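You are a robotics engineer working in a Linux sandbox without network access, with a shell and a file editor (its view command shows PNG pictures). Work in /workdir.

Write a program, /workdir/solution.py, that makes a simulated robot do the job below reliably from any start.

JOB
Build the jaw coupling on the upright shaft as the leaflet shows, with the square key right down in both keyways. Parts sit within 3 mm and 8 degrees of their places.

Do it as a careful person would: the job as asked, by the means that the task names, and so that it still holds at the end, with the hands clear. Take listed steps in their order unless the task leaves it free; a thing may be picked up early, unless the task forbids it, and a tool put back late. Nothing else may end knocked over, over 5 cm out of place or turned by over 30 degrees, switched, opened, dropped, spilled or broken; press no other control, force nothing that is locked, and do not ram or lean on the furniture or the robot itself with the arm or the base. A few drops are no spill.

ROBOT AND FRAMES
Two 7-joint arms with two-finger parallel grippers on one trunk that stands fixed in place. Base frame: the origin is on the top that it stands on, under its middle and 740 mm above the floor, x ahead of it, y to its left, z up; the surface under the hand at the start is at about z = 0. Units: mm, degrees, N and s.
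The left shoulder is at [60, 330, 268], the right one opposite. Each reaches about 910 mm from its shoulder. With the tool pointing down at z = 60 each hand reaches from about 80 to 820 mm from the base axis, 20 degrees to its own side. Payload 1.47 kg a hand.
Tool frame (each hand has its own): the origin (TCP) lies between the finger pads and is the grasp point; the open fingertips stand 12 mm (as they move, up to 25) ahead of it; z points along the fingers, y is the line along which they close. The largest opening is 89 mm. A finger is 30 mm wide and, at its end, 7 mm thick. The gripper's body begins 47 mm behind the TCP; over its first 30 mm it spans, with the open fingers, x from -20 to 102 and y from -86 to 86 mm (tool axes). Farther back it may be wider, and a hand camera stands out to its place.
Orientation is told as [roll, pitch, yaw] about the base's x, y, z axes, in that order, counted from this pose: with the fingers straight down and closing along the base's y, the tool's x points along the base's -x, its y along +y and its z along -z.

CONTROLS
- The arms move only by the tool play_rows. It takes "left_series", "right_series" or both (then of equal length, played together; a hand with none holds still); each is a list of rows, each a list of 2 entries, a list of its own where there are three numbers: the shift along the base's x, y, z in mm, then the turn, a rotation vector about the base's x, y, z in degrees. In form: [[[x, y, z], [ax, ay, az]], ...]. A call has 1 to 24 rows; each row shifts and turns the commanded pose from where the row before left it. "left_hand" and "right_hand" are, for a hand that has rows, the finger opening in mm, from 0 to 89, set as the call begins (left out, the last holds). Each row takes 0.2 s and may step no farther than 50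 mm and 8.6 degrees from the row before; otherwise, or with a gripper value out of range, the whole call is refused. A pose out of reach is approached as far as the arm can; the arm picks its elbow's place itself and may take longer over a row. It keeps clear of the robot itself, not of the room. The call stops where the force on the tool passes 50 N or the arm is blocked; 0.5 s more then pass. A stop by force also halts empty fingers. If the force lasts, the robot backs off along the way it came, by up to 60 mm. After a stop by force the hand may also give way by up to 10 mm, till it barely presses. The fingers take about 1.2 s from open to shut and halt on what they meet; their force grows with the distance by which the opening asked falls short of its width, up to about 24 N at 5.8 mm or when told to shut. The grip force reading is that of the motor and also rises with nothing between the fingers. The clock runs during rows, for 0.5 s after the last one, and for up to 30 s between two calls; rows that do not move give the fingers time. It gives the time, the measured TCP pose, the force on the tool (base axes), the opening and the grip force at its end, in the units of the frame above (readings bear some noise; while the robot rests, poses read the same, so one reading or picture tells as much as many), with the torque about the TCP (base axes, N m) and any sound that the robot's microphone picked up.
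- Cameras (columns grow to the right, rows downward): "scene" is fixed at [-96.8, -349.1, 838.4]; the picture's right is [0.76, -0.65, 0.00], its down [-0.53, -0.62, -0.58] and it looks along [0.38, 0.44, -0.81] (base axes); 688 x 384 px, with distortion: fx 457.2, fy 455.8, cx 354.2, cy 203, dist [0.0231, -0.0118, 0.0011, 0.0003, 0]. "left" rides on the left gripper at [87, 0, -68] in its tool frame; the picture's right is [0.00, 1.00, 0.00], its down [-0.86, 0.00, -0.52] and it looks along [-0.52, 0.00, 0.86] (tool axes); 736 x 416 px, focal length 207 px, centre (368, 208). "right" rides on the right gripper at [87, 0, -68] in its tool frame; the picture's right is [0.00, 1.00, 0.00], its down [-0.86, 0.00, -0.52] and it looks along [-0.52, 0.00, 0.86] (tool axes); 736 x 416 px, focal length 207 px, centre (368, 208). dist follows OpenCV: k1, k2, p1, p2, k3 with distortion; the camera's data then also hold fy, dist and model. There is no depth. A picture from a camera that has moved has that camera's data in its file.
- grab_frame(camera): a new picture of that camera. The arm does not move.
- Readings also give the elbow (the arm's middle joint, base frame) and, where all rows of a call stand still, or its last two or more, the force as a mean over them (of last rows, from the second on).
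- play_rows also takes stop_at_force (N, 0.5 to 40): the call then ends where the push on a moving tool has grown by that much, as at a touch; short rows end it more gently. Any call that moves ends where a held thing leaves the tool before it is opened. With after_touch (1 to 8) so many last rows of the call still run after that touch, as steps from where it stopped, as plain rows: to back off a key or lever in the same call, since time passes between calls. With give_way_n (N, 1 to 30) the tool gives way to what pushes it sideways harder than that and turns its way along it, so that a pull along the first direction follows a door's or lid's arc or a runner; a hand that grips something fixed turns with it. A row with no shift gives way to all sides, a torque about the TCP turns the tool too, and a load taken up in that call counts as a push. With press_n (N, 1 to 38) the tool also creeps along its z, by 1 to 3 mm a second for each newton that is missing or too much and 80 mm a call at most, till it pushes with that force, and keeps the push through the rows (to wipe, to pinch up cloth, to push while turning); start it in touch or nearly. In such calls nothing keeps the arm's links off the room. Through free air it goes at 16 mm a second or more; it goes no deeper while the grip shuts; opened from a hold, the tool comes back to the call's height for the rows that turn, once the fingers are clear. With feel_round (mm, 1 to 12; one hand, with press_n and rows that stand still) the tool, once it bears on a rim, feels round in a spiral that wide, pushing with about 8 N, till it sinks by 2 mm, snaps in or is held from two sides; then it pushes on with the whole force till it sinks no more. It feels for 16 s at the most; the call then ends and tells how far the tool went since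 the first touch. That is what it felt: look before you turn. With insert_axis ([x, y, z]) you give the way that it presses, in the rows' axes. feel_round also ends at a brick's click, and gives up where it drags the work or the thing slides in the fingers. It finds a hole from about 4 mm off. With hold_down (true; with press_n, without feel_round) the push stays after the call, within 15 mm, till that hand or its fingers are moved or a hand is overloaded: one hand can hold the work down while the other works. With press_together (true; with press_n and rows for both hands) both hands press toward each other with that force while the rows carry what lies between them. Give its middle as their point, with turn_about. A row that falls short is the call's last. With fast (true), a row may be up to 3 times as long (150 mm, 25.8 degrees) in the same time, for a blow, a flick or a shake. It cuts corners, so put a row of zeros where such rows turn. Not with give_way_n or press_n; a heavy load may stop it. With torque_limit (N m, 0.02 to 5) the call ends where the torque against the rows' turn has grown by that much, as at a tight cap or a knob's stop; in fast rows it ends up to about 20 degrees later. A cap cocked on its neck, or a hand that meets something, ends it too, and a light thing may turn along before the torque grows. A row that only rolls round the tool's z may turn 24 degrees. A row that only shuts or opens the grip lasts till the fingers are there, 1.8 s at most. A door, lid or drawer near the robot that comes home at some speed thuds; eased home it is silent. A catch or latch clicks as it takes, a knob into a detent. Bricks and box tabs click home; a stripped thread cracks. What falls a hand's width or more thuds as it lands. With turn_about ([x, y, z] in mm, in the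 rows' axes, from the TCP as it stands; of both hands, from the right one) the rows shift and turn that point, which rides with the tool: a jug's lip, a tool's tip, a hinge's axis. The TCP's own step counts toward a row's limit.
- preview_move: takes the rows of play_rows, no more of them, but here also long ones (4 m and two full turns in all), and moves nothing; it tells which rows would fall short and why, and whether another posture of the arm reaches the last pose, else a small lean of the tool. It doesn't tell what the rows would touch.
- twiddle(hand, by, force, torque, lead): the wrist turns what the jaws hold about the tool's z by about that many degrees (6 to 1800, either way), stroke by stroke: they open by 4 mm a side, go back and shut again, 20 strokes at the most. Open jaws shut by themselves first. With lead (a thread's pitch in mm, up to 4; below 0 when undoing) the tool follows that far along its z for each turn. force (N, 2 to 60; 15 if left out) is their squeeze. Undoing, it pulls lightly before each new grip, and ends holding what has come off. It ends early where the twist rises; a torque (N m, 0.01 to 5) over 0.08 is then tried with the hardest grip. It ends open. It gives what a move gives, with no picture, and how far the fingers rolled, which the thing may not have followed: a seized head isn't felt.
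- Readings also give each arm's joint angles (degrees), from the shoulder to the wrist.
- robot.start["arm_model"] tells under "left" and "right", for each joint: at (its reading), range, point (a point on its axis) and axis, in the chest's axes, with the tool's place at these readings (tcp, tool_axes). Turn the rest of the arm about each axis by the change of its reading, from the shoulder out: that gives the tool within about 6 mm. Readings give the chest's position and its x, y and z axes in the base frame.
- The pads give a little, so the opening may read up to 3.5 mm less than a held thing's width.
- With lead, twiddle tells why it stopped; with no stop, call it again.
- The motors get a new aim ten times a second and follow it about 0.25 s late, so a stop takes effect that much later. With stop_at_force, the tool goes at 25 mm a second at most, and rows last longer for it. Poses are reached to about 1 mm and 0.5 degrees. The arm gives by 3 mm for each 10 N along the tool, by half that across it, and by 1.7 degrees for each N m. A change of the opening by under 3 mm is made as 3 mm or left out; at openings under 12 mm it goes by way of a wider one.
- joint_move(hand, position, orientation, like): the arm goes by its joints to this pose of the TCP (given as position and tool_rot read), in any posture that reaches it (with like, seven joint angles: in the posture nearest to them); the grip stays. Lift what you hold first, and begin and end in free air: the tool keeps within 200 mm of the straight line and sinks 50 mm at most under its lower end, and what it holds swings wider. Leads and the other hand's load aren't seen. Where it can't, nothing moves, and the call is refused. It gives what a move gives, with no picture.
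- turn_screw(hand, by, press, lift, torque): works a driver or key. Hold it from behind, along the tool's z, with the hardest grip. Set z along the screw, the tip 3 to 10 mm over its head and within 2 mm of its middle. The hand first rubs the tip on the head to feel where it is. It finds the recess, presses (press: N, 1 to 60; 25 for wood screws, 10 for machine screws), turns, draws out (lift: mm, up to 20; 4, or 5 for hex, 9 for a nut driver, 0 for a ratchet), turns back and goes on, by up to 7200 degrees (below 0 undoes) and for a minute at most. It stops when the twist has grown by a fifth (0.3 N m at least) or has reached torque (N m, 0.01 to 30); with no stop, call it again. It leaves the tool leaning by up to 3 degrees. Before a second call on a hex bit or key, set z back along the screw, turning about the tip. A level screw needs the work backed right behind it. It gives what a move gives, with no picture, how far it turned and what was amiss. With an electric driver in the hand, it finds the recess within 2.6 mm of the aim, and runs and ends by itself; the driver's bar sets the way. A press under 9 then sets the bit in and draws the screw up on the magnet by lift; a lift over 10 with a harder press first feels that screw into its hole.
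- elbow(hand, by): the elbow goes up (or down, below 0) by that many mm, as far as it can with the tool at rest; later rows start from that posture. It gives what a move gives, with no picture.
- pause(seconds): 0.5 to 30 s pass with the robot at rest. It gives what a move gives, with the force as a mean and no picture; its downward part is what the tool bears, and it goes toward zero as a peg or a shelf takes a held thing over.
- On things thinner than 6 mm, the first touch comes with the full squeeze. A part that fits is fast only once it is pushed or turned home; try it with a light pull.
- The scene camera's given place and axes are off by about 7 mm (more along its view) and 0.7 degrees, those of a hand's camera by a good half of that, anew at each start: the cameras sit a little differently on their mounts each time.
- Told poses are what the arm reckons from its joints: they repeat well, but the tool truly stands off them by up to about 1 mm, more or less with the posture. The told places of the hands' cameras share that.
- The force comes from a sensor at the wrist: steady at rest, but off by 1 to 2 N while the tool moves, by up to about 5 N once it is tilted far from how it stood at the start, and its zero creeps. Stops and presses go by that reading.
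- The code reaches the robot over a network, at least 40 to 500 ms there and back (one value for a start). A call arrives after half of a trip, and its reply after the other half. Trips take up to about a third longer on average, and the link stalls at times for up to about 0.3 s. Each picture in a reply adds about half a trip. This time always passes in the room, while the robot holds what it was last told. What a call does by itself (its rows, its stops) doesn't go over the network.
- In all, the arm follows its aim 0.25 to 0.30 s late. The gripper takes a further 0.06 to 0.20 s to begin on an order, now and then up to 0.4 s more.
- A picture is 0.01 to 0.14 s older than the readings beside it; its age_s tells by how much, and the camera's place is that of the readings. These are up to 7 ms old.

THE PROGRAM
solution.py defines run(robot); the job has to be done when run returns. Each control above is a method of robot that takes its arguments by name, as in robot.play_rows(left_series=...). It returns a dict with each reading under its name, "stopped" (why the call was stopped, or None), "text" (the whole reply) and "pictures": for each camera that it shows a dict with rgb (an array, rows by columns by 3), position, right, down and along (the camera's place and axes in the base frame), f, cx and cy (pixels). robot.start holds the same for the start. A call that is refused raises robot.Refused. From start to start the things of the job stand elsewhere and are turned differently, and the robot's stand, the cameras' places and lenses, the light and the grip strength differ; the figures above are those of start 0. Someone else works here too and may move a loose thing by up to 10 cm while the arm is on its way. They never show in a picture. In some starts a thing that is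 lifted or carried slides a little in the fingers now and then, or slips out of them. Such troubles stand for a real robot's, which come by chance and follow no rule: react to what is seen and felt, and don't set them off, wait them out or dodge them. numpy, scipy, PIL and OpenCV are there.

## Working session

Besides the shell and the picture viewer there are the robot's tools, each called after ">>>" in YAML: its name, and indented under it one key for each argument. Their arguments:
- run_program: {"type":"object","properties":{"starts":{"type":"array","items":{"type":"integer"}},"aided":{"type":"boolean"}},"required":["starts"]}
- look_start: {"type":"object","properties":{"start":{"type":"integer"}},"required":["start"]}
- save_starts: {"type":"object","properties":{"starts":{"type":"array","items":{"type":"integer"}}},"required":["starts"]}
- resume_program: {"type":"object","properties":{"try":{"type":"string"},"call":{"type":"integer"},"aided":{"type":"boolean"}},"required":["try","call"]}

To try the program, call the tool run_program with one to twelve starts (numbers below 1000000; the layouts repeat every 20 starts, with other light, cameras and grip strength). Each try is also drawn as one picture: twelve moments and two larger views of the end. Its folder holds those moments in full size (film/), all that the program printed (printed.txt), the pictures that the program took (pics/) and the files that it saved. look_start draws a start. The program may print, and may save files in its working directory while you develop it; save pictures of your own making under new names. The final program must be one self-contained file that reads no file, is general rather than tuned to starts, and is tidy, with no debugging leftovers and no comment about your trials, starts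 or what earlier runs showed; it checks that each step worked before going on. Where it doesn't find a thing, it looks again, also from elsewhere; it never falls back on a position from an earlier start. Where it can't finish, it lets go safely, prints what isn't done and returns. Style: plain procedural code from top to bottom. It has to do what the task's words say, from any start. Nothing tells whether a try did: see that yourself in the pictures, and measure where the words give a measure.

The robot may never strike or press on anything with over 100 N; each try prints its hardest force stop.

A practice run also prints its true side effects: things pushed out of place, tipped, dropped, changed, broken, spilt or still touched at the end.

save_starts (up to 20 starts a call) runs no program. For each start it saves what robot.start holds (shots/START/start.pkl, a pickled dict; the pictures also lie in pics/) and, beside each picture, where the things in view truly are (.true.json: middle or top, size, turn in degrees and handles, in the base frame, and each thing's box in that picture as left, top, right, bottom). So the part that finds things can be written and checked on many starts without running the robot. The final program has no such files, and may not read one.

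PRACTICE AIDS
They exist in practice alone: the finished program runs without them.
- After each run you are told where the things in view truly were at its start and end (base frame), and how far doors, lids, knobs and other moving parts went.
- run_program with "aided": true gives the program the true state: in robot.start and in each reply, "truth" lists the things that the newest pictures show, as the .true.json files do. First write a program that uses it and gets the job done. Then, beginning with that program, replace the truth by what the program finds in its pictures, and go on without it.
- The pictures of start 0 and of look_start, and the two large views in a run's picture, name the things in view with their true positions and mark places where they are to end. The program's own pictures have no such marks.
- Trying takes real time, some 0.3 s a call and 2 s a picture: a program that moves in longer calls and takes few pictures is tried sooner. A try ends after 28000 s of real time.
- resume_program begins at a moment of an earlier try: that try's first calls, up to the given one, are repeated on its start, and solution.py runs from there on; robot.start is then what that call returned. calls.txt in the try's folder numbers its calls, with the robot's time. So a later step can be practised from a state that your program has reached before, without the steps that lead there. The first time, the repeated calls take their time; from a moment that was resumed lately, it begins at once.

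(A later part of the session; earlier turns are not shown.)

```bash
cd /workdir && cat build.sh && wc -l src/* && cat src/00_head.py src/10_shapes.py src/20_vision.py
```

```text
#!/bin/bash
cd /workdir; cat src/[0-8]*.py > solution.py; for f in "$@"; do cat src/$f.py >> solution.py; done; python3 -m py_compile solution.py
   65 src/00_head.py
  127 src/10_shapes.py
  192 src/20_vision.py
  125 src/30_map.py
  227 src/40_arm.py
   65 src/50_survey.py
   74 src/55_find.py
  227 src/60_pick.py
  158 src/70_build.py
   39 src/90_dev.py
   18 src/x1.py
   35 src/x2.py
   12 src/x3.py
 1364 total
"""Builds the jaw coupling on the upright shaft: spacer, grey hub, key, spider, black hub.

A pose is a pair (position, axes) in the base frame; lengths are mm, angles degrees.
Each part has its origin under its middle and its x axis toward its keyway.
"""
from collections import namedtuple
from itertools import islice

import cv2
import numpy as np
from scipy.spatial.transform import Rotation

HANDS = ('left', 'right')
UP = np.array([0.0, 0.0, 1.0])
FINGERS_DOWN = np.diag([-1.0, 1.0, -1.0])

W = {}  # what is known of the robot and the table in this run


# ---------------------------------------------------------------- geometry

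def wrap(angle, period=360.0):
    return (angle + period / 2) % period - period / 2


def turn(vector):
    return Rotation.from_rotvec(vector, degrees=True).as_matrix()


def turn_between(axes, goal):
    return Rotation.from_matrix(goal @ axes.T).as_rotvec(degrees=True)


def spin(yaw):
    return turn(UP * yaw)


def yaw_of(axes):
    return np.degrees(np.arctan2(axes[1, 0] - axes[0, 1], axes[0, 0] + axes[1, 1]))


def lean_of(axes):
    return np.degrees(np.arccos(np.clip(axes[2, 2], -1, 1)))


def upright(x, y, z=0.0, yaw=0.0):
    return np.array([x, y, z], float), spin(yaw)


def compose(a, b):
    return a[0] + a[1] @ b[0], a[1] @ b[1]


def invert(pose):
    return -pose[1].T @ pose[0], pose[1].T


def shifted(pose, by):
    return pose[0] + by, pose[1]


def apart(a, b):
    return np.hypot(a[0] - b[0], a[1] - b[1])


# ---------------------------------------------------------------- shapes

def arc(radius, first, last):
    angles = np.radians(np.linspace(first, last, int(abs(last - first) / 5) + 2))
    return radius * np.c_[np.cos(angles), np.sin(angles)]


def circle(radius):
    return arc(radius, 0, 360)[:-1]


def keyed(radius, half_width, reach):
    angle = np.degrees(np.arcsin(half_width / radius))
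    return np.vstack([arc(radius, angle, 360 - angle), [[reach, -half_width], [reach, half_width]]])


def box(x, y):
    return np.array([[x, y], [-x, y], [-x, -y], [x, -y]], float)


def turned(outline, yaw):
    return np.asarray(outline, float) @ spin(yaw)[:2, :2].T


def prism(outline, foot, top, hole=None, edges='top'):
    """An upright solid; edges names those that show in a picture (top, foot, sides)."""
    return dict(loops=[outline] if hole is None else [outline, hole], foot=foot, top=top, edges=edges)


def prism_edges(solid):
    """Points along a prism's edges, each with its direction: rows of x, y, z, dx, dy, dz."""
    rows = []
    for loop in solid['loops']:
        steps = np.roll(loop, -1, 0) - loop
        marks = np.r_[0, np.cumsum(np.linalg.norm(steps, axis=1))]
        steps /= np.diff(marks)[:, None]
        sharp = np.sum(steps * np.roll(steps, 1, 0), 1) < 0.9
        corners = np.r_[marks[:-1][sharp], marks[:-1][sharp] + marks[-1], -9]
        along = np.arange(0.5, marks[-1], 1.0 if marks[-1] < 150 or sharp.sum() > 4 else 2.0)
        along = along[np.abs(along[:, None] - corners).min(1) > 0.9]
        side = np.searchsorted(marks, along) - 1
        flat = np.c_[loop[side] + steps[side] * (along - marks[side])[:, None], steps[side]]
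        rows += [[x, y, solid[end], dx, dy, 0] for end in ('top', 'foot') if end in solid['edges']
                 for x, y, dx, dy in flat]
        if 'sides' in solid['edges']:
            rows += [[x, y, z, 0, 0, 1] for x, y in loop[sharp] for z in np.arange(solid['foot'] + 1.5, solid['top'] - 1)]
    return rows


def shape(*solids):
    """The edges of some prisms, and a relief (4 cells to the mm) that tells what hides them."""
    relief = np.full((640, 640), -99, np.float32)
    covers = []
    for solid in solids:
        inside = np.zeros(relief.shape, np.uint8)
        cv2.fillPoly(inside, [np.round((loop * 4 + 320) * 16).astype(np.int32) for loop in solid['loops']], 1, shift=4)
        relief[(inside > 0) & (relief < solid['top'])] = solid['top']
        covers.append(cv2.dilate(inside, np.ones((5, 5), np.uint8)))
    edges = np.array([row for solid in solids for row in prism_edges(solid) if not any(
        beside is not solid and beside['foot'] - 0.1 < row[2] < beside['top'] + 0.1
        and cover[round(row[1] * 4 + 320), round(row[0] * 4 + 320)] for beside, cover in zip(solids, covers))])
    return dict(points=edges[:, :3], tangents=edges[:, 3:], relief=cv2.erode(relief, np.ones((3, 3), np.uint8)))


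def hub(bore, first_jaw, jaws_up):
    jaw = np.vstack([arc(29, -18, 18), arc(16.9, 18, -18)[[0, -1]]])
    body, jaws = ((1, 26), (26, 37.7, None, 'top')) if jaws_up else ((13, 38), (0.5, 13, None, 'foot sides'))
    return shape(prism(circle(28.9), *body, bore, 'top foot'),
                 *[prism(turned(jaw, first_jaw + yaw), *jaws) for yaw in (0, 120, 240)])


def barrel(radius, half_length):
    """A cylinder that lies along x: its two rims, and the two lines that outline it from above."""
    relief = shape(*[prism(box(half_length, y), 0, radius + z - 0.5) for y, z in arc(radius - 0.5, 0, 85)])['relief']
    rims = [[x, y, radius + z, 0, -z / radius, y / radius] for x in (-half_length, half_length) for y, z in circle(radius)]
    lines = [[x, y, radius + z, 1, 0, 0] for x in np.arange(1 - half_length, half_length) for y, z in arc(radius, 15, 165)[[0, -1]]]
    edges = np.array(rims + lines)
    return dict(points=edges[:, :3], tangents=edges[:, 3:], relief=relief)


GREY_BORE, BLACK_BORE = keyed(12.2, 4.3, 16.3), keyed(9.5, 3.1, 12.55)
LOBE = [[16.05, -3], [27.8, -5.5], [27.8, 5.5], [16.05, 3]]
ROUND_BASE = [prism(circle(46.3), 12, 16.6), prism(circle(40), 17, 30, edges=''), prism(circle(36), 17, 44, edges=''),
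              prism(circle(32.75), 50, 56.3), prism(circle(15.3), 57, 60.8)]
BOLTS = [prism(turned(circle(4.3) + [26.05, 0], yaw), 57, 58) for yaw in (0, 120, 240)]
SHAPES = {
    'round base': shape(*ROUND_BASE, prism(circle(11.1), 62, 98)),
    'base': shape(*ROUND_BASE, *BOLTS, prism(box(64.1, 64.1), 0, 11.6), prism(keyed(11.1, 4.9, 7.2), 62, 98)),
    'key block': shape(prism(box(25, 20), 0, 11, box(4.5, 4.5))),
    'spacer': shape(prism(circle(18.8), 0.7, 9.8, circle(12.4), 'top foot')),
    'key': shape(prism(box(3.6, 3.6), 0, 25)),
    'spider': shape(prism(np.vstack([turned(LOBE, yaw) for yaw in range(30, 360, 60)]), 0, 12.9, circle(6.9))),
    'grey hub': hub(GREY_BORE, 60, True),
    'black hub': hub(BLACK_BORE, 0, False),
    'upturned grey hub': hub(GREY_BORE, 60, False),
    'upturned black hub': hub(BLACK_BORE, 0, True),
    'lying grey hub': barrel(29, 13),
    'lying black hub': barrel(29, 12.5),
    'lying key': shape(prism(box(12.2, 3.8), 0, 8)),
}

# Size; the turn after which it looks the same; the least match that counts as found; the width that the fingers
# close on, the height of their tips over its foot, and the step between the headings at which they can take it.
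Kind = namedtuple('Kind', 'radius height period least width tips step')
KINDS = {
    'key block': Kind(32, 11, 180, 0.25, 0, 0, 0),
    'spacer': Kind(19, 10, 5, 0.35, 38, 1.5, 15),
    'key': Kind(6, 25, 90, 0.25, 8, 17.5, 90),
    'spider': Kind(28, 13, 60, 0.35, 55, 5, 30),
    'grey hub': Kind(29, 38, 360, 0.35, 58, 8, 15),
    'black hub': Kind(29, 38, 360, 0.35, 58, 16, 15),
    'upturned grey hub': Kind(29, 38, 360, 0.35, 58, 7, 15),
    'upturned black hub': Kind(29, 38, 360, 0.35, 58, 2, 15),
    'lying grey hub': Kind(36, 58, 180, 0.25, 58, 11, 180),
    'lying black hub': Kind(36, 58, 180, 0.25, 58, 11, 180),
    'lying key': Kind(13, 8, 180, 0.28, 8, 1.3, 180),
}


def part_of(name):
    return name.replace('lying ', '').replace('upturned ', '')


def postures(part):
    return [name for name in KINDS if part_of(name) == part]


# ---------------------------------------------------------------- pictures

def prepare(picture, hand, tool, width):
    """A hand camera's picture with the images that the searches below work on."""
    left, _, right = np.linalg.svd(np.array([picture['right'], picture['down'], picture['along']], float))
    rgb = picture['rgb'].astype(np.float32)
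    return dict(hand=hand, tool=tool, width=width, rgb=rgb, f=picture['f'], axes=left @ right,
                position=np.array(picture['position'], float), centre=np.array([picture['cx'], picture['cy']]) - 0.5,
                smooth=cv2.GaussianBlur(16 * np.sqrt(rgb + 4), (0, 0), 0.6))


def camera(pic, mount=None):
    """The camera's place and axes (as rows), corrected by how it sits on its mount."""
    mount = W[pic['hand']]['mount'] if mount is None else mount
    return pic['position'] + mount[:3] @ pic['axes'], turn(mount[3:]) @ pic['axes']


def project(pic, points, mount=None):
    eye, axes = camera(pic, mount)
    local = (points - eye) @ axes.T
    return local[..., :2] / np.maximum(local[..., 2:], 1.0) * pic['f'] + pic['centre']


def sample(image, pixels, how=cv2.INTER_LINEAR):
    pixels = np.clip(pixels, -9, 9999).astype(np.float32)
    return cv2.remap(image, pixels[..., 0], pixels[..., 1], how, borderMode=cv2.BORDER_REPLICATE)


def fingertip(width):
    """How far the fingertips stand ahead of the TCP at this opening."""
    return np.interp(width, [0, 8, 20, 38, 58, 70, 89], [24, 24.6, 25, 24.2, 21.3, 18.6, 12])


def in_view(pic, points):
    """Which points lie in the picture and not behind the gripper."""
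    pixels = project(pic, points)
    free = (pixels > 4).all(-1) & (pixels < np.array(pic['rgb'].shape[1::-1]) - [5, 60]).all(-1)
    origin, axes = pic['tool']
    eye = (camera(pic)[0] - origin) @ axes
    rays = (points - origin) @ axes - eye
    for x in (17, 8, 0, -8, -17):
        share = (x - eye[0]) / np.minimum(rays[..., 0], -1e-6)
        out = np.abs(eye[1] + rays[..., 1] * share) - pic['width'] / 2
        z = eye[2] + rays[..., 2] * share
        free &= (share > 1) | (z > fingertip(pic['width']) + 2.5) | (out < -2.5) | (out > 28 + np.maximum(0, -z))
    return free


def visible_edges(pic, name, pose):
    """The shape's edge points that the picture can show, their pixels and their directions there."""
    model = SHAPES[name]
    points = model['points']
    rays = (camera(pic)[0] - pose[0]) @ pose[1] - points
    rays /= np.linalg.norm(rays, axis=1)[:, None]
    path = points[:, None] + rays[:, None] * np.r_[np.arange(0.8, 10, 0.8), np.arange(10, 100, 2.5)][:, None]
    clear = (sample(model['relief'], path[..., :2] * 4 + 320, cv2.INTER_NEAREST) < path[..., 2] + 0.05).all(1)
    world = points @ pose[1].T + pose[0]
    keep = clear & in_view(pic, world) & (np.abs(np.sum(rays * model['tangents'], 1)) < 0.93)
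    pixels = project(pic, world[keep])
    along = project(pic, world[keep] + 0.1 * model['tangents'][keep] @ pose[1].T) - pixels
    return points[keep], pixels, along / (np.linalg.norm(along, axis=1)[:, None] + 1e-9)


def edge_field(pic, blur):
    """Edge directions as doubled angles, of length near 1 on any clear edge."""
    if ('field', blur) not in pic:
        gx, gy = (cv2.Sobel(pic['smooth'], cv2.CV_32F, *order) / 8 for order in ((1, 0), (0, 1)))
        xx, xy, yy = ((a * b).sum(2) for a, b in ((gx, gx), (gx, gy), (gy, gy)))
        field = np.dstack([yy - xx, -2 * xy]) / (xx + yy + 40)[..., None]
        pic['field', blur] = cv2.GaussianBlur(field, (0, 0), blur)
    return pic['field', blur]


def scan(name, pics, pose, reach=0.0, yaws=(0.0,), blur=1.0):
    """The best match (0 to 1) of the shape's edges among shifts and turns of a pose, and that pose."""
    steps = np.linspace(-reach, reach, 2 * int(reach / 1.2) + 1)
    shifts = np.array([[x, y, 0] for x in steps for y in steps])
    best = (-1.0, pose)
    for yaw in yaws:
        trial = (pose[0], pose[1] @ spin(yaw))
        total = np.zeros(len(shifts))
        for pic in pics:
            points, _, along = visible_edges(pic, name, trial)
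            if len(points):
                pixels = project(pic, (points @ trial[1].T + trial[0])[None] + shifts[:, None])
                doubled = np.c_[along[:, 0] ** 2 - along[:, 1] ** 2, 2 * along[:, 0] * along[:, 1]]
                total += np.einsum('spc,pc->s', sample(edge_field(pic, blur), pixels), doubled) / (len(points) + 8)
        if total.max() / len(pics) > best[0]:
            best = (total.max() / len(pics), shifted(trial, shifts[total.argmax()]))
    return best


def nearest_edges(pic, pixels, along, reach):
    """For each pixel the strongest edge within reach across it: its place, its normal and a weight."""
    normals = np.c_[-along[:, 1], along[:, 0]]
    offsets = np.arange(-reach - 1, reach + 1.01, 0.25)
    lines = pixels[:, None] + normals[:, None] * offsets[:, None]
    profile = sum(sample(pic['smooth'], lines + k * along[:, None], cv2.INTER_CUBIC) for k in (-1, 0, 1)) / 3
    slope = np.linalg.norm(profile[:, 4:] - profile[:, :-4], axis=2)
    before, at, after, offsets = slope[:, :-2], slope[:, 1:-1], slope[:, 2:], offsets[3:-3]
    merit = np.where((at >= before) & (at > after), at * np.exp(-0.5 * (offsets / reach) ** 2), 0)
    pick = np.arange(len(pixels)), merit.argmax(1)
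    fine = 0.125 * (before - after)[pick] / np.minimum((before - 2 * at + after)[pick], -1e-6)
    found = pixels + normals * np.clip(offsets[pick[1]] + fine, -reach, reach)[:, None]
    return found, normals, np.clip((at[pick] - 3) / 15, 0, 1) * (merit[pick] > 0)


ON_TABLE = (20, 20, 0.01, 0.01, 0.01, 20)


def fit(name, pics, pose, slack=ON_TABLE, reaches=(3, 2, 1.5, 1.5), calibrate=False, frame=np.eye(3)):
    """Refines a pose on the pictures' edges. slack tells how far each shift and turn may be off, in
    the axes of frame. With calibrate, the mount of the pictures' camera is refined too."""
    state = W[pics[0]['hand']]
    pivot = SHAPES[name]['points'].mean(0)
    spread = np.r_[slack, [5, 5, 10, 1, 1, 1] * calibrate]
    x = np.r_[np.zeros(6), state['mount'][:6 * calibrate]]

    def moved(x):
        axes = turn(frame @ x[3:6]) @ pose[1]
        return pose[0] + frame @ x[:3] + (pose[1] - axes) @ pivot, axes

    def misses(x):
        position, axes = moved(x)
        parts = [weights * np.sum((project(pic, points @ axes.T + position, x[6:] if calibrate else None) - found)
                                  * normals, 1) for pic, points, found, normals, weights in matches]
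        return np.concatenate(parts + [x / spread])

    for reach in reaches:
        matches = []
        for pic in pics:
            points, pixels, along = visible_edges(pic, name, moved(x))
            if len(points):
                matches.append((pic, points, *nearest_edges(pic, pixels, along, reach)))
        miss = misses(x)
        jacobian = np.array([(misses(x + 1e-4 * unit) - miss) / 1e-4 for unit in np.eye(len(x))]).T
        step = np.zeros(len(x))
        for _ in range(5):
            trust = 1 / (1 + (4 * (miss + jacobian @ step) / reach) ** 2)
            trust[-len(x):] = 1
            step = -np.linalg.solve(jacobian.T @ (jacobian * trust[:, None]), jacobian.T @ (trust * miss))
        x = x + step
        if calibrate:
            state['mount'] = x[6:]
    return moved(x)


def colours(pic):
    """Per pixel, from 0 to 1: not bare table, red, brass, blue."""
    if 'colours' not in pic:
        log = np.log(cv2.GaussianBlur(pic['rgb'], (0, 0), 0.7) + 5)
        look = np.dstack([cv2.GaussianBlur(log[..., [0, 2]] - log[..., [1]], (0, 0), 0.8), log.mean(2)])
        ground = grid(0)[10:260:4, 80:500:4].reshape(-1, 3)
        seen = sample(look, project(pic, ground[in_view(pic, ground)])[None])[0]
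        table = np.median(seen, 0)
        for near in (0.12, 0.08, 0.06, 0.06):
            table = np.median(seen[np.linalg.norm((seen - table)[:, :2], axis=1) < near], 0)
        bare = (np.linalg.norm((look - table)[..., :2], axis=2) < 0.07) & (np.abs(look - table)[..., 2] < 0.7)
        for _ in range(2):
            sums = np.dstack([look * bare[..., None], bare]).astype(np.float32)
            sums = cv2.blur(cv2.blur(sums, (31, 31)), (31, 31))
            local = (sums[..., :3] + 0.02 * table) / (sums[..., 3:] + 0.02)
            unlike = np.linalg.norm((look - local) / [0.065, 0.065, 0.27], axis=2)
            bare &= unlike < 0.8
        red, blue, _ = np.moveaxis(look - table, 2, 0)
        masks = [np.clip(2 * unlike - 1, 0, 1), (red > 0.5) & (blue > -0.2), (red > 0.15) & (blue < -0.2),
                 (red < -0.1) & (blue > 0.3)]
        pic['colours'] = np.dstack(masks).astype(np.float32)
    return pic['colours']


CELL = 2.0
CORNER = np.array([-20.0, -720.0])


def grid(z):
    x, y = np.meshgrid(CORNER[0] + CELL * np.arange(380), CORNER[1] + CELL * np.arange(620), indexing='ij')
    return np.dstack([x, y, np.full(x.shape, z)])


def level(pics, z):
    """The colours of a level plane, as a mean over the pictures; 1 for 'not bare' where none shows it."""
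    points = grid(z)
    total, weights = np.zeros(points.shape[:2] + (4,)), np.full(points.shape[:2], 1e-3)
    total[..., 0] = weights
    for pic in pics:
        weight = in_view(pic, points) * (300 / np.linalg.norm(points - camera(pic)[0], axis=2)) ** 2
        total += weight[..., None] * sample(colours(pic), project(pic, points))
        weights += weight
    return (total / weights[..., None]).astype(np.float32)
```

```bash
cd /workdir && cat src/30_map.py src/40_arm.py src/50_survey.py
```

```text
# ---------------------------------------------------------------- the table

def disc(image, radius):
    cells = np.arange(-int(radius / CELL), int(radius / CELL) + 1) * CELL
    kernel = (np.hypot(*np.meshgrid(cells, cells)) <= radius).astype(np.float32)
    return cv2.filter2D(image.astype(np.float32), -1, kernel / kernel.sum())


def grown(mask, radius):
    return disc(mask, radius) > 1e-4


def within(centre, radius):
    return np.linalg.norm(grid(0)[..., :2] - centre[:2], axis=2) <= radius


def under(pose, half_x, half_y):
    return (np.abs((grid(0) - pose[0]) @ pose[1])[..., :2] <= [half_x, half_y]).all(2)


def peaks(image, least, spacing, most=3):
    """The places of the highest values of a table image."""
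    image, found = image.copy(), []
    while len(found) < most and image.max() > least:
        found.append(grid(0)[np.unravel_index(image.argmax(), image.shape)])
        image[within(found[-1], spacing)] = 0
    return found


def showing(pics, point, most):
    """The nearest pictures in which a point is in view."""
    useful = [pic for pic in pics if in_view(pic, point + UP * 10)]
    return sorted(useful, key=lambda pic: np.linalg.norm(pic['position'] - point))[:most]


def match(name, pics, point, reach):
    """Looks for a part that stands within reach of a point, turned any way: its match and its pose."""
    period = KINDS[name].period
    rough = scan(name, pics, upright(*point), reach, np.arange(0, min(period, 180), 15.0), 1.5)[1]
    pose = scan(name, pics, rough, 1.2, np.arange(0, period, 5.0))[1]
    pose = fit(name, pics, pose)
    return scan(name, pics, pose)[0], pose


def find_base(pics):
    blue = disc(level(pics, 25)[..., 3], 45)
    tries = [scan('round base', pics, upright(*point), 32, blur=2.0) for point in peaks(blue, 0.15, 80)]
    score, pose = max(tries, key=lambda t: t[0], default=(0, None))
    return pose if score > 0.15 else None


def read_table(pics, wanted):
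    """Maps how high things stand on the table, and lists the likely places of the wanted parts."""
    low, middle, high = (level(pics, z) for z in (4, 21, 36))
    plate = under(W['base'], 67, 67)
    robot = within(np.zeros(2), 75) | np.any([within(W[hand]['shoulder'], 72) for hand in HANDS], 0)
    taken = (low[..., 0] > 0.8) & ~plate & ~robot
    count, labels, stats, _ = cv2.connectedComponentsWithStats((disc(taken, 10) > 0.95).astype(np.uint8))
    large = grown(np.isin(labels, [k for k in range(1, count) if stats[k, 2:4].max() * CELL > 140]), 11)
    leaning = np.minimum(25 + 1.9 * CELL * np.cumsum(large, 0), 270) * large  # the leaflet leans back
    W['fixed'] = np.max([cv2.dilate(leaning, np.ones((1, 9))), plate * 21.0, within(W['base'][0], 49) * 62.0], 0)
    W['loose'] = np.maximum(grown(taken, 2) * 14.0, grown(taken & (high[..., 0] > 0.85), 8) * 40.0) * ~large

    well_seen = sum(in_view(pic, grid(4)).astype(int) for pic in pics) >= 2
    field = well_seen & (grid(0)[..., 0] > 30) & ~plate & ~robot & ~grown(large, 6)
    field &= within(W['base'][0], 520)
    tall, flat = np.minimum(low[..., 0], middle[..., 0]) ** 3 * field, low[..., 0] ** 3 * field
    hubs = peaks(disc(tall, 27) - 0.5 * disc(tall, 45), 0.2, 45, 5)
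    hints = {'spacer': peaks(disc(low[..., 2] * field, 19), 0.08, 30), 'grey hub': hubs, 'black hub': hubs,
             'spider': peaks(disc(low[..., 1] * field, 26), 0.12, 40)}
    W['places'] = {}
    for part in (part for part in wanted if part in hints):
        names = postures(part) if part in W['handled'] else [part]
        W['places'][part] = rank(pics, [(name, point) for point in hints[part] for name in names], 0.18)
        for name, pose in W['places'][part][:1]:
            field &= ~within(pose[0], KINDS[name].radius + 7)
            mark(name, pose)
    blocks = peaks(disc(flat * field, 20) - 0.5 * disc(flat * field, 36), 0.4, 40, 2)
    for _, pose in rank(pics, [('key block', point) for point in blocks], 0.25)[:1]:
        field &= ~under(pose, 28, 23)
        W['loose'][under(pose, 33, 28)] = np.minimum(W['loose'][under(pose, 33, 28)], 12)
    if 'key' in wanted:
        field &= ~grown(disc(taken, 11) > 0.99, 13) & within(W['base'][0], 400)
        W['places']['key'] = key_places(pics, tall * field, flat * field, ~grown(robot | large | ~well_seen, 12))
        for name, pose in W['places']['key'][:1]:
            mark(name, pose)


def key_places(pics, tall, flat, field):
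    """Where something slim stands or lies alone, the likeliest place first."""
    found = []
    for name, image in (('key', tall), ('lying key', flat)):
        slim = (disc(image, 3) - disc(image, 12)) * field
        for point in peaks(slim, 0.15, 14, 4):
            score, pose = match(name, showing(pics, point, 4), point, 4)
            inside = under(pose, 3, 3) if name == 'key' else under(pose, 11, 3)
            around = under(pose, 11, 11) & ~under(pose, 7, 7) if name == 'key' else under(pose, 11, 12) & ~under(pose, 11, 7)
            found.append(((score + 0.2) * (image[inside].mean() - image[around].mean()), name, pose))
    W.setdefault('log', []).append([(name, round(float(s), 2), p[0][:2].round().tolist()) for s, name, p in sorted(found, key=lambda t: -t[0])])
    return best_first(found, 0.04)


def rank(pics, tries, least):
    """Matches some (shape, point) pairs, and gives those that are good enough as (shape, pose)."""
    found = [(score, name, pose) for name, point in tries for score, pose in [match(name, showing(pics, point, 4), point, 6)]]
    W.setdefault('log', []).append([(name, round(float(s), 2), p[0][:2].round().tolist()) for s, name, p in sorted(found, key=lambda t: -t[0])])
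    return best_first(found, least)


def best_first(found, least):
    """Sorts (merit, shape, pose) into (shape, pose), with one entry for each place."""
    places = []
    for merit, name, pose in sorted(found, key=lambda t: -t[0]):
        if merit > least and all(apart(pose[0], known[0]) > 10 for _, known in places):
            places.append((name, pose))
    return places


def mark(name, pose, present=True):
    """Enters a part in the height map, or takes it out, along with the fringe that its shadow left there."""
    W['loose'][within(pose[0], KINDS[name].radius + 9)] = 0
    W['loose'] *= grown(disc(W['loose'] > 0, 6) > 0.95, 8)
    W['loose'][within(pose[0], KINDS[name].radius + 3)] = (KINDS[name].height + 1) * present


# ---------------------------------------------------------------- the arms

class GiveUp(Exception):
    """The job cannot be carried on."""


def note(reply):
    for hand in HANDS:
        if hand + '_position' in reply:
            axes = Rotation.from_euler('xyz', reply[hand + '_tool_rot'], degrees=True).as_matrix() @ FINGERS_DOWN
            W[hand].update(tool=(np.array(reply[hand + '_position'], float), axes), width=reply[hand + '_width'],
                           joints=np.array(reply[hand + '_joint angles']))
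    return reply


def tool_pose(point, yaw, pitch=0.0):
    return np.array(point, float), spin(yaw) @ turn([0, pitch, 0]) @ FINGERS_DOWN


def heading(pose):
    return np.degrees(np.arctan2(-pose[1][0, 1], pose[1][1, 1]))


def bearing(hand, point):
    x, y = (point - W[hand]['shoulder'])[:2]
    return np.degrees(np.arctan2(y, x))


def twist(hand, pose):
    """The wrist's turn at a tool pose; 0 where the camera is on the side away from the shoulder."""
    return wrap(heading(pose) - 180 - bearing(hand, pose[0]))


def comfortable(hand, pose):
    wrist = pose[0] - 247 * pose[1][:, 2]
    return abs(twist(hand, pose)) <= 135 and 185 < apart(wrist, W[hand]['shoulder']) < 700


def hand_points(width):
    """Points on the fingers, the gripper's body, the camera and the wrist, in the tool frame."""
    fingers = [[x, side * (width / 2 + out), fingertip(width) - back] for x in range(-15, 16, 5) for side in (-1, 1)
               for back, out in ((0, 0), (0, 4), (0, 7), (6, 12), (20, 15), (38, 22), (52, 34), (66, 47))]
    body = [[side * x, y, z] for x, z in ((0, -47), (23, -47), (35, -100), (45, -150)) for side in (-1, 1)
            for y in range(-54, 55, 12)]
    boxes = [[x, y, z] for x, z in ((45, -90), (70, -60), (88, -54), (106, -60), (106, -90), (-42, -80), (-60, -80),
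                                    (-60, -135)) for y in (-20, -7, 7, 20)]
    wrist = [[x, y, z] for radius, z in ((70, -165), (70, -200), (85, -240)) for x, y in circle(radius)[::4]]
    return np.array(fingers + body + boxes + wrist)


def clearance(pose, points, on_top=0.0):
    """The least height of some points of the tool frame over what stands on the table, with some room on top
    of the coupling."""
    world = points @ pose[1].T + pose[0]
    if 'fixed' not in W:
        return world[:, 2].min() - 255
    rows, columns = np.clip(np.round((world[:, :2] - CORNER) / CELL).astype(int), 0, np.array(W['fixed'].shape) - 1).T
    out = np.linalg.norm(world[:, :2] - W['base'][0][:2], axis=1)
    stack = np.maximum((out < 35) * (W['top'] + on_top), (out < 16) * 98.0)
    return (world[:, 2] - np.max([W['fixed'][rows, columns], W['loose'][rows, columns], stack], 0)).min()


def line(start, goal, step=40.0, swing=8.0):
    """Poses along the straight way from one pose to another."""
    vector = turn_between(start[1], goal[1])
    count = int(np.ceil(max(np.linalg.norm(goal[0] - start[0]) / step, np.linalg.norm(vector) / swing, 1)))
    return [(start[0] + (goal[0] - start[0]) * s, turn(vector * s) @ start[1]) for s in np.arange(1, count + 1) / count]


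def route(hand, start, goal, points, laden):
    """Poses up, across and down to a goal: over all things, round the shoulder, without winding the wrist.
    A laden hand goes slowly, and no higher than it must."""
    shoulder = W[hand]['shoulder']
    least = min(apart(start[0], shoulder), apart(goal[0], shoulder), 240)
    first, last = twist(hand, start), twist(hand, goal)
    if start is W[hand]['aim']:
        wound = -W[hand]['sense'] * W[hand]['joints'][6]
        first = wound + wrap(first - wound)
    tilts = [spin(-heading(pose)) @ pose[1] for pose in (start, goal)]
    shares = np.linspace(0, 1, 161)
    fine = []
    for s in shares:
        point = start[0] + (goal[0] - start[0]) * s
        point[:2] = (shoulder + (point - shoulder) * max(1, least / apart(point, shoulder)))[:2]
        yaw = first + (last - first) * s + 180 + bearing(hand, point)
        fine.append((point, spin(yaw) @ turn(turn_between(*tilts) * s) @ tilts[0]))
    needed = np.array([max(pose[0][2] + 15 - clearance(pose, points, 0 if laden else 40),
                           (50 if laden else 65) - (points @ pose[1][2]).min()) for pose in fine])
    if laden:
        needed[[0, -1]] = np.maximum(needed[[0, -1]], [start[0][2], goal[0][2]])
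        length = apart(start[0], goal[0]) + abs(last - first) + np.linalg.norm(turn_between(*tilts))
        heights = (needed - length * np.abs(shares - shares[:, None])).max(1)
    else:
        heights = np.maximum([point[2] for point, _ in fine], needed.max())
    fine = [(np.r_[point[:2], z], axes) for (point, axes), z in zip(fine, heights)]
    step = 22.0 if laden else 40.0
    across = [fine[0]]
    for pose, after in zip(fine[1:], fine[2:]):
        if len(line(across[-1], after, step)) > 1:
            across += line(across[-1], pose, step)
    return line(start, fine[0], step) + across[1:] + line(across[-1], fine[-1], step) + line(fine[-1], goal, step)


def series(start, poses):
    return [[(b[0] - a[0]).tolist(), turn_between(a[1], b[1]).tolist()] for a, b in zip([start] + poses, poses)]


def thinned(poses, most):
    return [poses[k] for k in np.unique(np.linspace(len(poses) - 1, 0, most, endpoint=False).round().astype(int))]


def play(hand, poses, **options):
    """Moves through the poses; False if the arm was stopped or fell short."""
    arm = W[hand]
    arm['parked'] = False
    for k in range(0, len(poses), 24):
        way = [arm['aim']] + poses[k:k + 24]
        reply = note(W['robot'].play_rows(**{hand + '_series': series(way[0], way[1:])}, **options))
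        arm['aim'] = way[-1]
        if 'press_n' in options:
            arm['aim'] = (np.r_[way[-1][0][:2], arm['tool'][0][2]], way[-1][1])
        if reply['stopped'] or np.linalg.norm(arm['tool'][0] - arm['aim'][0]) > 6:
            passed = [pose for a, b in zip(way, way[1:]) for pose in [a] + line(a, b, 0.2, 0.5)]
            nearest = min(passed, key=lambda pose: np.linalg.norm(pose[0] - arm['tool'][0]))
            on_the_way = (np.linalg.norm(nearest[0] - arm['tool'][0]) < 1.5
                          and np.linalg.norm(turn_between(nearest[1], arm['tool'][1])) < 1.5)
            arm['aim'] = nearest if on_the_way else arm['tool']
            return False
    return True


def square_up(hand):
    """Brings the elbow back over the line from shoulder to hand, so that the arm's posture repeats."""
    arm = W[hand]
    aim, joints = arm['aim'], arm['joints']
    like = [arm['sense'] * bearing(hand, aim[0]), joints[1], 0, joints[3], 0, joints[5], -arm['sense'] * twist(hand, aim)]
    angles = Rotation.from_matrix(aim[1] @ FINGERS_DOWN).as_euler('xyz', degrees=True)
    try:
        note(W['robot'].joint_move(hand=hand, position=aim[0].tolist(), orientation=angles.tolist(),
                                   like=[float(angle) for angle in like]))
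    except W['robot'].Refused:
        pass


def outline(hand):
    """Points on the hand and on what it holds, in the tool frame."""
    points = hand_points(W[hand]['width'])
    if W[hand]['held']:
        name, grip = W[hand]['held']
        rim = circle(KINDS[name].radius + 3)[::6]
        hull = np.array([[x, y, z] for x, y in np.vstack([rim, rim / 2]) for z in (0, KINDS[name].height)])
        points = np.vstack([points, hull @ grip[1].T + grip[0]])
    return points


def go(hand, goal, width=None):
    """Travels to a pose in free air, with the fingers set to a width if one is given. False if it fell short."""
    if width is not None and abs(W[hand]['width'] - width) > 2:
        set_fingers(hand, width)
    arrived = play(hand, route(hand, W[hand]['aim'], goal, outline(hand), W[hand]['held'] is not None))
    if arrived and abs(W[hand]['joints'][2]) > 6:
        square_up(hand)
    return arrived


def can_go(hand, goal, then=()):
    """Whether the arm can travel to a pose, and on through up to twelve more."""
    poses = thinned(route(hand, W[hand]['aim'], goal, outline(hand), False), 12) + list(then)
    try:
        reply = W['robot'].preview_move(**{hand + '_series': series(W[hand]['aim'], poses)})
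    except W['robot'].Refused:
        return False
    return 'fall short' not in reply['text']


def set_fingers(hand, width):
    still = [W[hand]['aim']] * 2
    play(hand, still, **{hand + '_hand': float(width)})
    for _ in range(4):
        before = W[hand]['width']
        if abs(before - width) < 1.5:
            break
        play(hand, still)
        if abs(W[hand]['width'] - before) < 0.3:
            break


def rise(hand, by, step=15.0):
    return play(hand, line(W[hand]['aim'], shifted(W[hand]['aim'], UP * by), step))


def feel_to(hand, goals, step, force=6.0):
    """Moves slowly through some poses; False if it touched something on the way."""
    poses = [pose for start, goal in zip([W[hand]['aim']] + goals, goals) for pose in line(start, goal, step, 2.0)]
    return play(hand, poses, stop_at_force=force)


def snap(hand):
    picture = W['robot'].grab_frame(camera=hand)['pictures'][hand]
    return prepare(picture, hand, W[hand]['tool'], W[hand]['width'])


def side_pose(hand, x, out, pitch=0.0):
    return tool_pose([x, out * np.sign(W[hand]['shoulder'][1]), 290], 180, pitch)


def park(hand):
    if not W[hand]['parked']:
        W[hand]['parked'] = go(hand, side_pose(hand, 280, 470))


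def other(hand):
    return HANDS[1 - HANDS.index(hand)]


def wake(robot):
    W.clear()
    W.update(robot=robot, top=62.0, handled=set())
    for hand in HANDS:
        model = robot.start['arm_model'][hand]
        W[hand] = dict(shoulder=np.array(model['point'][0]) + robot.start['chest position'], mount=np.zeros(6),
                       sense=np.sign(model['axis'][0][2]), held=None, middle=0.0, parked=False)
    note(robot.start)
    for hand in HANDS:
        W[hand]['aim'] = W[hand]['tool']


# ---------------------------------------------------------------- looking round

VIEWS = ((340, 330, 20), (340, 110, 20), (170, 110, 0))  # x, distance to the hand's side, pitch
MORE_VIEWS = ((250, 520, 0), (400, 450, 25), (420, 220, 25), (380, 0, 25), (240, 0, 0), (210, 140, -10))


def look_round(views):
    pics = []
    for hand in HANDS:
        park(other(hand))
        for view in views:
            if go(hand, side_pose(hand, *view), 89):
                pics.append(snap(hand))
    return pics


def view_pose(hand, point, wrist_turn, back, z, pitch=0.0):
    """A tool pose at height z that stands back from a point; with back = 87 the camera is right over it."""
    yaw = wrist_turn + 180 + bearing(hand, point)
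    return tool_pose(np.r_[point[:2], z] + spin(yaw)[:, 0] * back, yaw, pitch)


def look_from(hand, poses):
    """Pictures from those of the poses that are safe and in reach."""
    return [snap(hand) for pose in poses if comfortable(hand, pose) and clearance(pose, outline(hand)) > 10
            and can_go(hand, pose) and go(hand, pose)]


def calibrate(hand):
    """Measures the base, and how the camera sits on the hand, from pictures taken all round the shaft."""
    views = ((-110, 50, 140), (-70, 60, 200), (-40, 0, 150), (0, 0, 215), (40, 0, 150), (110, 50, 140))
    pics = look_from(hand, [view_pose(hand, W['base'][0], *view) for view in views])
    if len(pics) < 3:
        return False
    farthest = max(pics, key=lambda pic: pic['position'][2])
    pose = scan('round base', [farthest], W['base'], 14, blur=1.5)[1]
    pose = fit('round base', pics, pose, (20, 20, 0.01, 0.01, 0.01, 0.01), (12, 10, 8, 6, 4, 3, 2), True)
    pose = scan('base', pics, pose, 0, np.arange(0, 360, 3.0), 1.5)[1]
    pose = fit('base', pics, pose, ON_TABLE, (4, 3, 2, 1.5, 1.5), True)
    if scan('base', pics, pose)[0] < 0.4:
        W[hand]['mount'] = np.zeros(6)
        return False
    W['base'] = pose
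    return True


def get_bearings(robot):
    """Finds the base, picks the hand that builds, calibrates both cameras and maps the table."""
    pics = [prepare(robot.start['pictures'][hand], hand, W[hand]['tool'], W[hand]['width']) for hand in HANDS]
    for views in (VIEWS, MORE_VIEWS):
        pics += look_round(views)
        W['base'] = find_base(pics)
        if W['base'] is None:
            continue
        W['main'] = min(HANDS, key=lambda hand: apart(W[hand]['shoulder'], W['base'][0]))
        read_table(pics, [])
        park(other(W['main']))
        if calibrate(W['main']):
            helper = [pic for pic in pics if pic['hand'] != W['main']]
            fit('base', helper, W['base'], [0.01] * 6, (8, 6, 4, 3, 2, 1.5), True)
            read_table(pics, W['to do'])
            return
    raise GiveUp('the base with the shaft was not found')
```

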